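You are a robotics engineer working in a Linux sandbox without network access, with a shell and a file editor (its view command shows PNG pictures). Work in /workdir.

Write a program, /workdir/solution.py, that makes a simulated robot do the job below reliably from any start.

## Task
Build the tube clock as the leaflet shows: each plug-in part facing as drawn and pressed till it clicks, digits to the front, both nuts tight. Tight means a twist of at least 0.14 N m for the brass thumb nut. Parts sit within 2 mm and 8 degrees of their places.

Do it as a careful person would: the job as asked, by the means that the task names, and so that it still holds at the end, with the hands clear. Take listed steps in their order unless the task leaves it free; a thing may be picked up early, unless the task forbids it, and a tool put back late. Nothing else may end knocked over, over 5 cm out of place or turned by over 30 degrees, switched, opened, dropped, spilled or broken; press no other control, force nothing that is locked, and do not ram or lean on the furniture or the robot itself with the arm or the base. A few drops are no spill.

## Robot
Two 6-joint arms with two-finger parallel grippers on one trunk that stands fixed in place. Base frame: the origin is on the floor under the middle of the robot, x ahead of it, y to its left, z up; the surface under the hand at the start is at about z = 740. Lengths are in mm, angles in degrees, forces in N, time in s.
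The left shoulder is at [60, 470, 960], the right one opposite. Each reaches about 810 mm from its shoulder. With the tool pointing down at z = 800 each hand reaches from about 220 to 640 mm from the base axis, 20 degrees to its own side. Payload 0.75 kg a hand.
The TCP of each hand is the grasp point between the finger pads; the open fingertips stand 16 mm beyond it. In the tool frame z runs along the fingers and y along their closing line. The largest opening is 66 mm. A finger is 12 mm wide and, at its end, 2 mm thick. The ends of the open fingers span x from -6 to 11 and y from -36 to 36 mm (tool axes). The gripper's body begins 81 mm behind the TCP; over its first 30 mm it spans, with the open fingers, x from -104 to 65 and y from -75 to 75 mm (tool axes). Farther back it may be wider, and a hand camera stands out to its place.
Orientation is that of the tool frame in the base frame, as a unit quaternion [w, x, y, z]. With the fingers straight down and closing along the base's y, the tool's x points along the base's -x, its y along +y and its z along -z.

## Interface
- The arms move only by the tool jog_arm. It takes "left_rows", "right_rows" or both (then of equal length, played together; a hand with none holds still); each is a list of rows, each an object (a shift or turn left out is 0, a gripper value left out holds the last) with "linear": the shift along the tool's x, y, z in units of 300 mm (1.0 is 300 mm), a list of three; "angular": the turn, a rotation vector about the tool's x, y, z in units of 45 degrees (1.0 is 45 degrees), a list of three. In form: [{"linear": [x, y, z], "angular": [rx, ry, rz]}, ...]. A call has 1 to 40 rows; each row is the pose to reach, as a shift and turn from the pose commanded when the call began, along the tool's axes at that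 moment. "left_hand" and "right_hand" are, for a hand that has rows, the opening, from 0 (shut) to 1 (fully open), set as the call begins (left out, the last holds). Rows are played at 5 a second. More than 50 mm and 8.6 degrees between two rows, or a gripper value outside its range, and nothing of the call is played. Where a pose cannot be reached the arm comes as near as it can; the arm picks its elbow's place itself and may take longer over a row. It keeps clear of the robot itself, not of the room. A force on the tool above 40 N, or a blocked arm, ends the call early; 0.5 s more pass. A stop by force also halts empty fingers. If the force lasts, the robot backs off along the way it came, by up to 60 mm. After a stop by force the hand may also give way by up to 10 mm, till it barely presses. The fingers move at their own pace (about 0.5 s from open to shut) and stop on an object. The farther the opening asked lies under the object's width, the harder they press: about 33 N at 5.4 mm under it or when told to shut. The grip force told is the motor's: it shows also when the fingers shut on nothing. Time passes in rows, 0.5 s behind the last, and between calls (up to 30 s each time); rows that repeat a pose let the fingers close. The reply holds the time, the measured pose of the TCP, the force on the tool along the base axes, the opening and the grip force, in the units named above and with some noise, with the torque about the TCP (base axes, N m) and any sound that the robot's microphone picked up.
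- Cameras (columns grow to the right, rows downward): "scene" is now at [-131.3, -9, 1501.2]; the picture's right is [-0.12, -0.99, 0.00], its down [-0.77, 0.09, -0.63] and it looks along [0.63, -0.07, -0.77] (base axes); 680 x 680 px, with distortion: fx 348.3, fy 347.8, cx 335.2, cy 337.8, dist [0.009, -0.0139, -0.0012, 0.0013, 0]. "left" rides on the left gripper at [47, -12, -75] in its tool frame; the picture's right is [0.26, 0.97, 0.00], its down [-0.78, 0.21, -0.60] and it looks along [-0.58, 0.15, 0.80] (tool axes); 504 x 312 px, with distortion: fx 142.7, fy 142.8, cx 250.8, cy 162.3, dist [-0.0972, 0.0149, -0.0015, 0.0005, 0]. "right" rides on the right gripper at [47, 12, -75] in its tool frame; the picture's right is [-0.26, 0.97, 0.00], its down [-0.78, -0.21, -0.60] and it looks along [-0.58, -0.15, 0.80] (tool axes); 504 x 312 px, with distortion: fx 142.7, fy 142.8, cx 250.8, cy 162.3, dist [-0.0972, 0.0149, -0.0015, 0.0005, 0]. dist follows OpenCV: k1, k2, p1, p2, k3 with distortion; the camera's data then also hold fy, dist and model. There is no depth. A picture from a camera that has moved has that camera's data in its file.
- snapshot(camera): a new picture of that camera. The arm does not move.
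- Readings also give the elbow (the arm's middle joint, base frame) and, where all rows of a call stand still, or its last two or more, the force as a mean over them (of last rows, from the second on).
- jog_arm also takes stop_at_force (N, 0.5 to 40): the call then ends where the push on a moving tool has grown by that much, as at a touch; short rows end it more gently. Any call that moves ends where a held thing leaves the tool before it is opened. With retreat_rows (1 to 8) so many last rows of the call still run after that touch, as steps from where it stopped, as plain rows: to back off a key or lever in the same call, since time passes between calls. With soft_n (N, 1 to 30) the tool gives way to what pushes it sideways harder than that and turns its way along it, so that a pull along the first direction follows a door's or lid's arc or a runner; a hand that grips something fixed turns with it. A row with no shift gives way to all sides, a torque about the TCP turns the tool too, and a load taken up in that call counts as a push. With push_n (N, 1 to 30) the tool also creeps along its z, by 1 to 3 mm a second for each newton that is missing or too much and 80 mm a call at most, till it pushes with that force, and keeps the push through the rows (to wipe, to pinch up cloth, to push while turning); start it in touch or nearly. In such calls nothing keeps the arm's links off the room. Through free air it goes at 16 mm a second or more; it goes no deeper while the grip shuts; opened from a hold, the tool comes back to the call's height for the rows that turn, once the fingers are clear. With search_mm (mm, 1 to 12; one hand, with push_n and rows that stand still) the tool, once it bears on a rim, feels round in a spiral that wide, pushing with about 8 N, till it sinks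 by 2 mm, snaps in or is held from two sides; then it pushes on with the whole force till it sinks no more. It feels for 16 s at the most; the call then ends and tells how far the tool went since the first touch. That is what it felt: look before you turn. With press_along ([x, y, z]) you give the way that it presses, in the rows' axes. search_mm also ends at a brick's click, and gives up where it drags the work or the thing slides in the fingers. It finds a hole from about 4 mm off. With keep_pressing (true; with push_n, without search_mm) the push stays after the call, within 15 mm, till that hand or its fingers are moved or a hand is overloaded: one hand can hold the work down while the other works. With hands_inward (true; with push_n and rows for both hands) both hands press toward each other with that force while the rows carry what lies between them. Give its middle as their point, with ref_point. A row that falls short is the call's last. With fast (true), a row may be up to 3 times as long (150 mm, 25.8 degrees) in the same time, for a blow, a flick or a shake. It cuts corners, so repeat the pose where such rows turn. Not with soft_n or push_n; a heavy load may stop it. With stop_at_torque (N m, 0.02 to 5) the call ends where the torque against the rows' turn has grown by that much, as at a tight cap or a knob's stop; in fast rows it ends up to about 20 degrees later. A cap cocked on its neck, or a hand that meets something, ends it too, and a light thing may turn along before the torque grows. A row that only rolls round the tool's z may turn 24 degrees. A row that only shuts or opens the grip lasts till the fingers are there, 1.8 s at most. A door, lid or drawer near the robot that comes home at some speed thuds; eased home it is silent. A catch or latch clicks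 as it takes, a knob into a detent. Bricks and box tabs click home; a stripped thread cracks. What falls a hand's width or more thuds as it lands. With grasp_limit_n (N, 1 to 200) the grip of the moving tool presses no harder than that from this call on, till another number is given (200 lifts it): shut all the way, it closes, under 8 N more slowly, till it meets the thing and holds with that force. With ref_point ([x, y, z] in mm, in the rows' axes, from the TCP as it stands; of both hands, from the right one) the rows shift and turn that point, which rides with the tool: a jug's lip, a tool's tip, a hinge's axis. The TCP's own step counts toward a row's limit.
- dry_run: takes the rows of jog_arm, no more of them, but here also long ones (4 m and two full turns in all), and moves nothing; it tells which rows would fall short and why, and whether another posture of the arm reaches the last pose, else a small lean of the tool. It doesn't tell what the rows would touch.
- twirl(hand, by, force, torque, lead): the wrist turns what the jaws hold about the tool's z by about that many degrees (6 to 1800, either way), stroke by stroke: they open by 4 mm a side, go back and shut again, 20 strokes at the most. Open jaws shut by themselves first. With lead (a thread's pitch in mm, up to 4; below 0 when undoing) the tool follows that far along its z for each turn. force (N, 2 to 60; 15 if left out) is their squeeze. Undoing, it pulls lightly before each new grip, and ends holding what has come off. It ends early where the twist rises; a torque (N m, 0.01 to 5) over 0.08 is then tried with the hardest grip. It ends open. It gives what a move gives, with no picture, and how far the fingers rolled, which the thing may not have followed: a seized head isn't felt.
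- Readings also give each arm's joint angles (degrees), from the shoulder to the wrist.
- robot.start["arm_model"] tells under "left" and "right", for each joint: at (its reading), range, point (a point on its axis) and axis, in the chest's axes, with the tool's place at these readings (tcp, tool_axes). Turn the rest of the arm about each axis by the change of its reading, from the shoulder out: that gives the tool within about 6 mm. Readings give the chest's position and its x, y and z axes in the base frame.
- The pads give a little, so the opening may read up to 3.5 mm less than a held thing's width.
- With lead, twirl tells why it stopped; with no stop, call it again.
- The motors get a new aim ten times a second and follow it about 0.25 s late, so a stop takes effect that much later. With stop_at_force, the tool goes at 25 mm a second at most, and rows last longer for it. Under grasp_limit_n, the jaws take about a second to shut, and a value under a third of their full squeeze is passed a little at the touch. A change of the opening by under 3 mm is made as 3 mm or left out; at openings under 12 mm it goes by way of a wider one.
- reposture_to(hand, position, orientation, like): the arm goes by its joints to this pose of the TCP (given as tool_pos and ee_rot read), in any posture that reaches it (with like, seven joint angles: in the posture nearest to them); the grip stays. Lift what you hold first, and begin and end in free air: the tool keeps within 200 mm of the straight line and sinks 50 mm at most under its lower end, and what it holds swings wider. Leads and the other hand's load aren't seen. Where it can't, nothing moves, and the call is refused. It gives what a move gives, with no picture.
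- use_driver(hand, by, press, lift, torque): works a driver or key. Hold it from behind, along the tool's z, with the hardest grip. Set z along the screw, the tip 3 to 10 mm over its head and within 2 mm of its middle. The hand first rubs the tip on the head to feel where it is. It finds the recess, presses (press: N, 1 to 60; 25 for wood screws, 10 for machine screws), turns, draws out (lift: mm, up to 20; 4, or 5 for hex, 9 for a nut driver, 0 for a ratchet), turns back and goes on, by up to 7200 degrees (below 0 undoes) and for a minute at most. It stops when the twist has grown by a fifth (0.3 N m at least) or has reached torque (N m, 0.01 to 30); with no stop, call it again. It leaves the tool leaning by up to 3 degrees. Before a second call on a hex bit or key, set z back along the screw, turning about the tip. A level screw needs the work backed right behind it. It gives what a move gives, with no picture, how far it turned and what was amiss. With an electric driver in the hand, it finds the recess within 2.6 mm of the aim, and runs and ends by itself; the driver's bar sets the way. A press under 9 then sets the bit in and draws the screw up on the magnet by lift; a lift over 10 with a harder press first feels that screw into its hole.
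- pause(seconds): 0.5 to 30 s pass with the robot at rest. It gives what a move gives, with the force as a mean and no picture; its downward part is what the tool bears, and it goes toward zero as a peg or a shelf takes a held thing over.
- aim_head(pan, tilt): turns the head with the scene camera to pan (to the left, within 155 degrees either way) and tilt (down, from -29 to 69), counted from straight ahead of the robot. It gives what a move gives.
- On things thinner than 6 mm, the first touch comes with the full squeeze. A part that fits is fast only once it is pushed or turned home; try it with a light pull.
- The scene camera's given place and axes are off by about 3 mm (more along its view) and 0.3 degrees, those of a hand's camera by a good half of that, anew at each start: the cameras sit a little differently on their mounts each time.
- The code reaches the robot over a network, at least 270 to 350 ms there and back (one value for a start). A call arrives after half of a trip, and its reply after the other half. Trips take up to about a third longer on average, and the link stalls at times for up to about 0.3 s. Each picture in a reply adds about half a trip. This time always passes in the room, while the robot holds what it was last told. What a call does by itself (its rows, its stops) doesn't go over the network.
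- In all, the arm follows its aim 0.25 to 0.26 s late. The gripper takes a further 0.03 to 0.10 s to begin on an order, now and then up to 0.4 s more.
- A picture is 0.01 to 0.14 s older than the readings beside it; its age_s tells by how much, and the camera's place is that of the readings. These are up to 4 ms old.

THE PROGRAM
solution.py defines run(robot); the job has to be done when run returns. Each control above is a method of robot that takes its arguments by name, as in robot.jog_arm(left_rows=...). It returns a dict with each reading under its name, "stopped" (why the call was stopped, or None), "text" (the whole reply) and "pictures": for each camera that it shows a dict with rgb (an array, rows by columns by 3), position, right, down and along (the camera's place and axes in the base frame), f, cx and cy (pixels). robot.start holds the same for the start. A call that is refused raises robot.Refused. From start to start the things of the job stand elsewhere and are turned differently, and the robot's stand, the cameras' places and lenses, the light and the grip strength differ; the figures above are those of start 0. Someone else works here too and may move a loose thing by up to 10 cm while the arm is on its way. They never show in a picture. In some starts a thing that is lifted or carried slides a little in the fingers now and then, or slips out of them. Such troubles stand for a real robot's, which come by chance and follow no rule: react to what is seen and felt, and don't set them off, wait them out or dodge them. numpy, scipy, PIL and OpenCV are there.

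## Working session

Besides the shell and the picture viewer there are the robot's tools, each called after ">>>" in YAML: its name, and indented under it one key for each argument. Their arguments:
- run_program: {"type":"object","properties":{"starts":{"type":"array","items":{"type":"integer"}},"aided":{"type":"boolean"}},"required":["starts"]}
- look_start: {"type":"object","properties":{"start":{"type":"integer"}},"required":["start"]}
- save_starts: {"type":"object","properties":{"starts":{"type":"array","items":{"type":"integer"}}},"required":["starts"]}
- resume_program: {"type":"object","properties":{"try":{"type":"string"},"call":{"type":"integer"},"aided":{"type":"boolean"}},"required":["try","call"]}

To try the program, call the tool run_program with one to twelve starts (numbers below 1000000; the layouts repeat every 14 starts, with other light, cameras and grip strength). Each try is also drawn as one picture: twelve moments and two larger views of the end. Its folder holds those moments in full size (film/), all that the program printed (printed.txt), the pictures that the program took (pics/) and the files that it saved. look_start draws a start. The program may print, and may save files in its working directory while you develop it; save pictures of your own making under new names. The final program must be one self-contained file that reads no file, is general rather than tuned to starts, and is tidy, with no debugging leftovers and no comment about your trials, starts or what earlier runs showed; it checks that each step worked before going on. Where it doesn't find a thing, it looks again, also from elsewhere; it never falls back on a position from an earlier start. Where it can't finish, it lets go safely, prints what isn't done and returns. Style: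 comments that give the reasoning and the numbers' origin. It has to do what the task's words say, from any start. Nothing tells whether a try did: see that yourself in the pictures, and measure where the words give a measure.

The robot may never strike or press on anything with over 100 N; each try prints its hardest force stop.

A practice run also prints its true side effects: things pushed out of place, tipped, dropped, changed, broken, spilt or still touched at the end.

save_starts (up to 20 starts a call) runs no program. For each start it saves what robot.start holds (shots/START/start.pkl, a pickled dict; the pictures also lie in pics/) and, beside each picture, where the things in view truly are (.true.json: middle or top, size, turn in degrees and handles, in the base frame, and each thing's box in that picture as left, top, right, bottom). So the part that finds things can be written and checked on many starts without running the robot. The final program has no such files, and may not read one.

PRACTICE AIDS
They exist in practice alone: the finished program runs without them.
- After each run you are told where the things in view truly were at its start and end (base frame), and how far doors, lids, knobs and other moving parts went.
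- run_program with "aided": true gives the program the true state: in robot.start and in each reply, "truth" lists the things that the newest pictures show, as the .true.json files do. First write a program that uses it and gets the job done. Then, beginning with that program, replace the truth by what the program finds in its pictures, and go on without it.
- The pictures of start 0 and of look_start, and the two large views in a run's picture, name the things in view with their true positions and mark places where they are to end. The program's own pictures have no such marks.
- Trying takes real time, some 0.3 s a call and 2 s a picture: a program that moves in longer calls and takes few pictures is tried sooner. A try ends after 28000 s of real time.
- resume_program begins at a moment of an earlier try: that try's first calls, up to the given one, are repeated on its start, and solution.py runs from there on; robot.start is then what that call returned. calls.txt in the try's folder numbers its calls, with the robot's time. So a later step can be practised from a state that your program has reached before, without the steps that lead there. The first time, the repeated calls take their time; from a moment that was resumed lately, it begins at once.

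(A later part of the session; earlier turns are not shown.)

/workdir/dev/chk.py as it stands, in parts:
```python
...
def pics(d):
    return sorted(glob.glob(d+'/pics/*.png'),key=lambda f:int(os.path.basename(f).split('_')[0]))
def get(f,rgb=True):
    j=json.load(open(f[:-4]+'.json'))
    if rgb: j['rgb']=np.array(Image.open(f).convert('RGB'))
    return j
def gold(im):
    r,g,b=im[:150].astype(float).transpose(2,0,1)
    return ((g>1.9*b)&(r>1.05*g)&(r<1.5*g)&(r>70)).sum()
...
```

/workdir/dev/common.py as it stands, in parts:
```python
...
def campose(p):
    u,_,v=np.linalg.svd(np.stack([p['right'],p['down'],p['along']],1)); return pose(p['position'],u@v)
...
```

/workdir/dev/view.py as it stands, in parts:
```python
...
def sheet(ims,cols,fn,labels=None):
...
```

View /workdir/v/mods076.png

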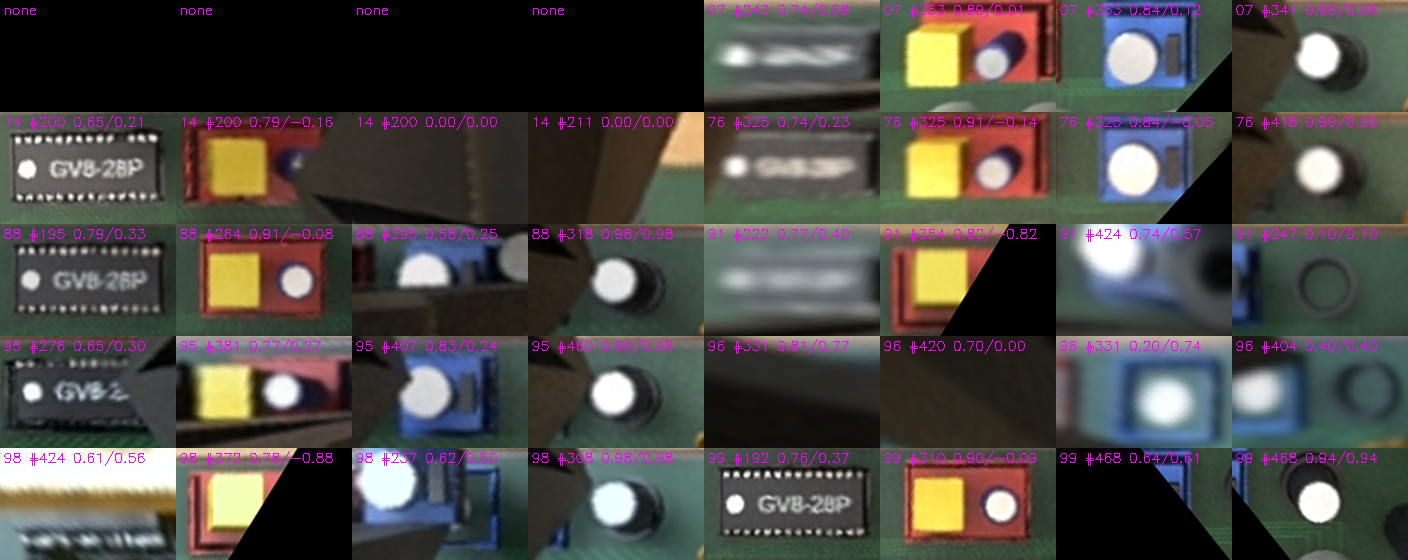

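```bash
cd /workdir; cmp solution.py runs/076_start98/solution.py && echo "same as tried"; grep -n -i -E "open\(|pickle|truth|dev harness" solution.py
```

```text
same as tried
```

```bash
cd /workdir/dev; export OMP_NUM_THREADS=1; cat > m16.py <<'E'
from chk import *
ims=[];lab=[]
for s,(x,y) in {101:(337,47),114:(341,4),91:(300,-22),98:(297,-21),99:(292,-24)}.items():
    G=[];prev=-99
    for f in pics(f'/workdir/runs/076_start{s}'):
        n=int(os.path.basename(f).split('_')[0])
        if 'scene' in f or not 230<n<560: continue
        c=campose(get(f,False)); tip=c[:3,3]+c[:3,:3]@np.array([0,-10,100.])
        if abs(tip[0]-x)<70 and abs(tip[1]-y)<150 and tip[2]<860:
            if n>340 and gold(get(f)['rgb'])>4500: break
            if n-prev>24: G.append(f)
            else: G[-1]=f
            prev=n
    G=([G[0]]*4+G)[-4:]
    for f in G: ims.append(get(f)['rgb'][:215,60:450]); lab.append(f'{s} '+os.path.basename(f))
sheet(ims,4,'/workdir/v/b.png',lab)
E
timeout 60 python m16.py
```

```text
(no output)
```

View /workdir/v/b.png

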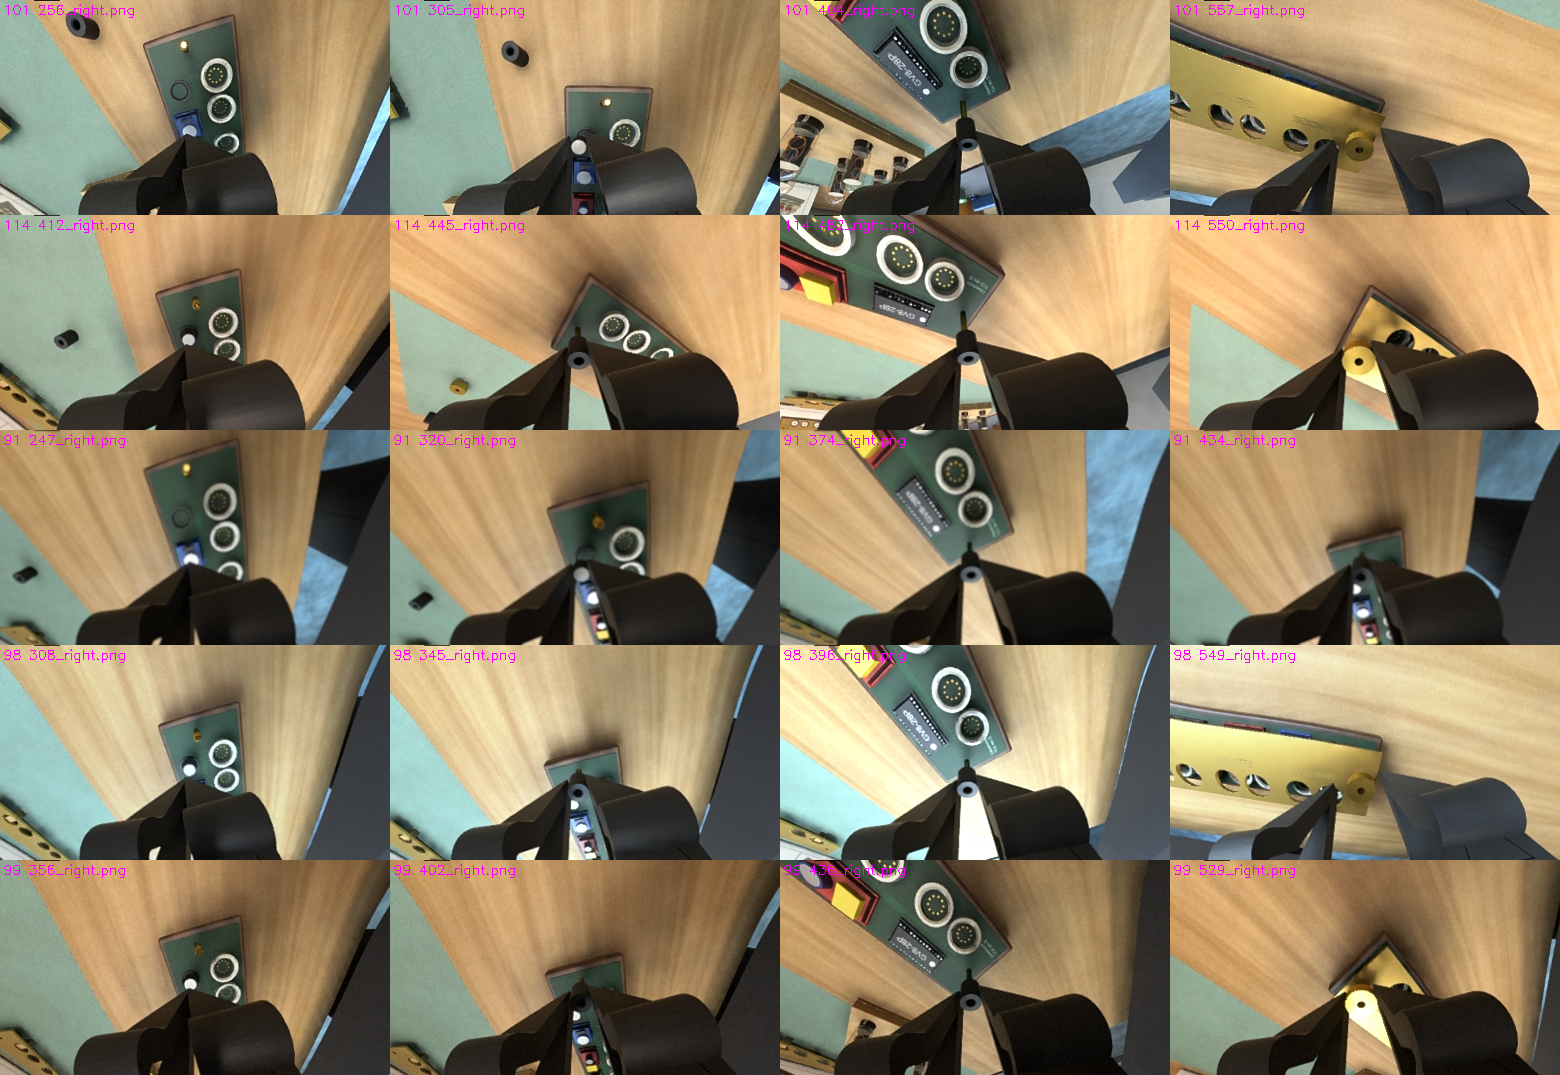

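```bash
cd /workdir/dev; export OMP_NUM_THREADS=1; cat > m17.py <<'E'
from chk import *
F=[]
for f in pics('/workdir/runs/076_start114'):
    n=int(os.path.basename(f).split('_')[0])
    if 'scene' in f or not 300<n<485: continue
    c=campose(get(f,False)); tip=c[:3,3]+c[:3,:3]@np.array([0,-10,100.])
    if abs(tip[0]-350)<80 and abs(tip[1])<150 and tip[2]<860: F.append(f)
F=F[:16]
sheet([get(f)['rgb'][:230,60:450] for f in F],4,'/workdir/v/b.png',[os.path.basename(f) for f in F])
E
timeout 60 python m17.py; cmp ../solution.py ../runs/076_start98/solution.py && echo same
```

```text
same
```

View /workdir/v/b.png

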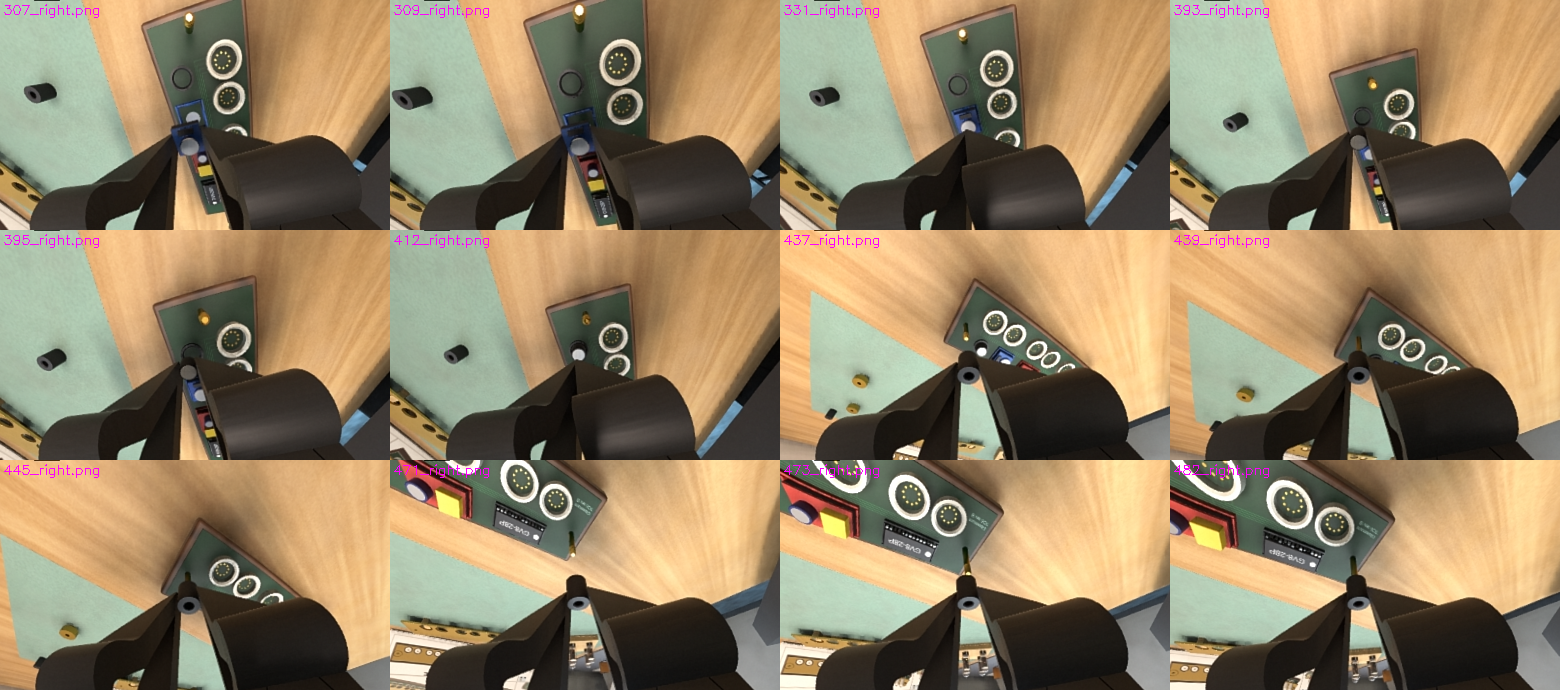

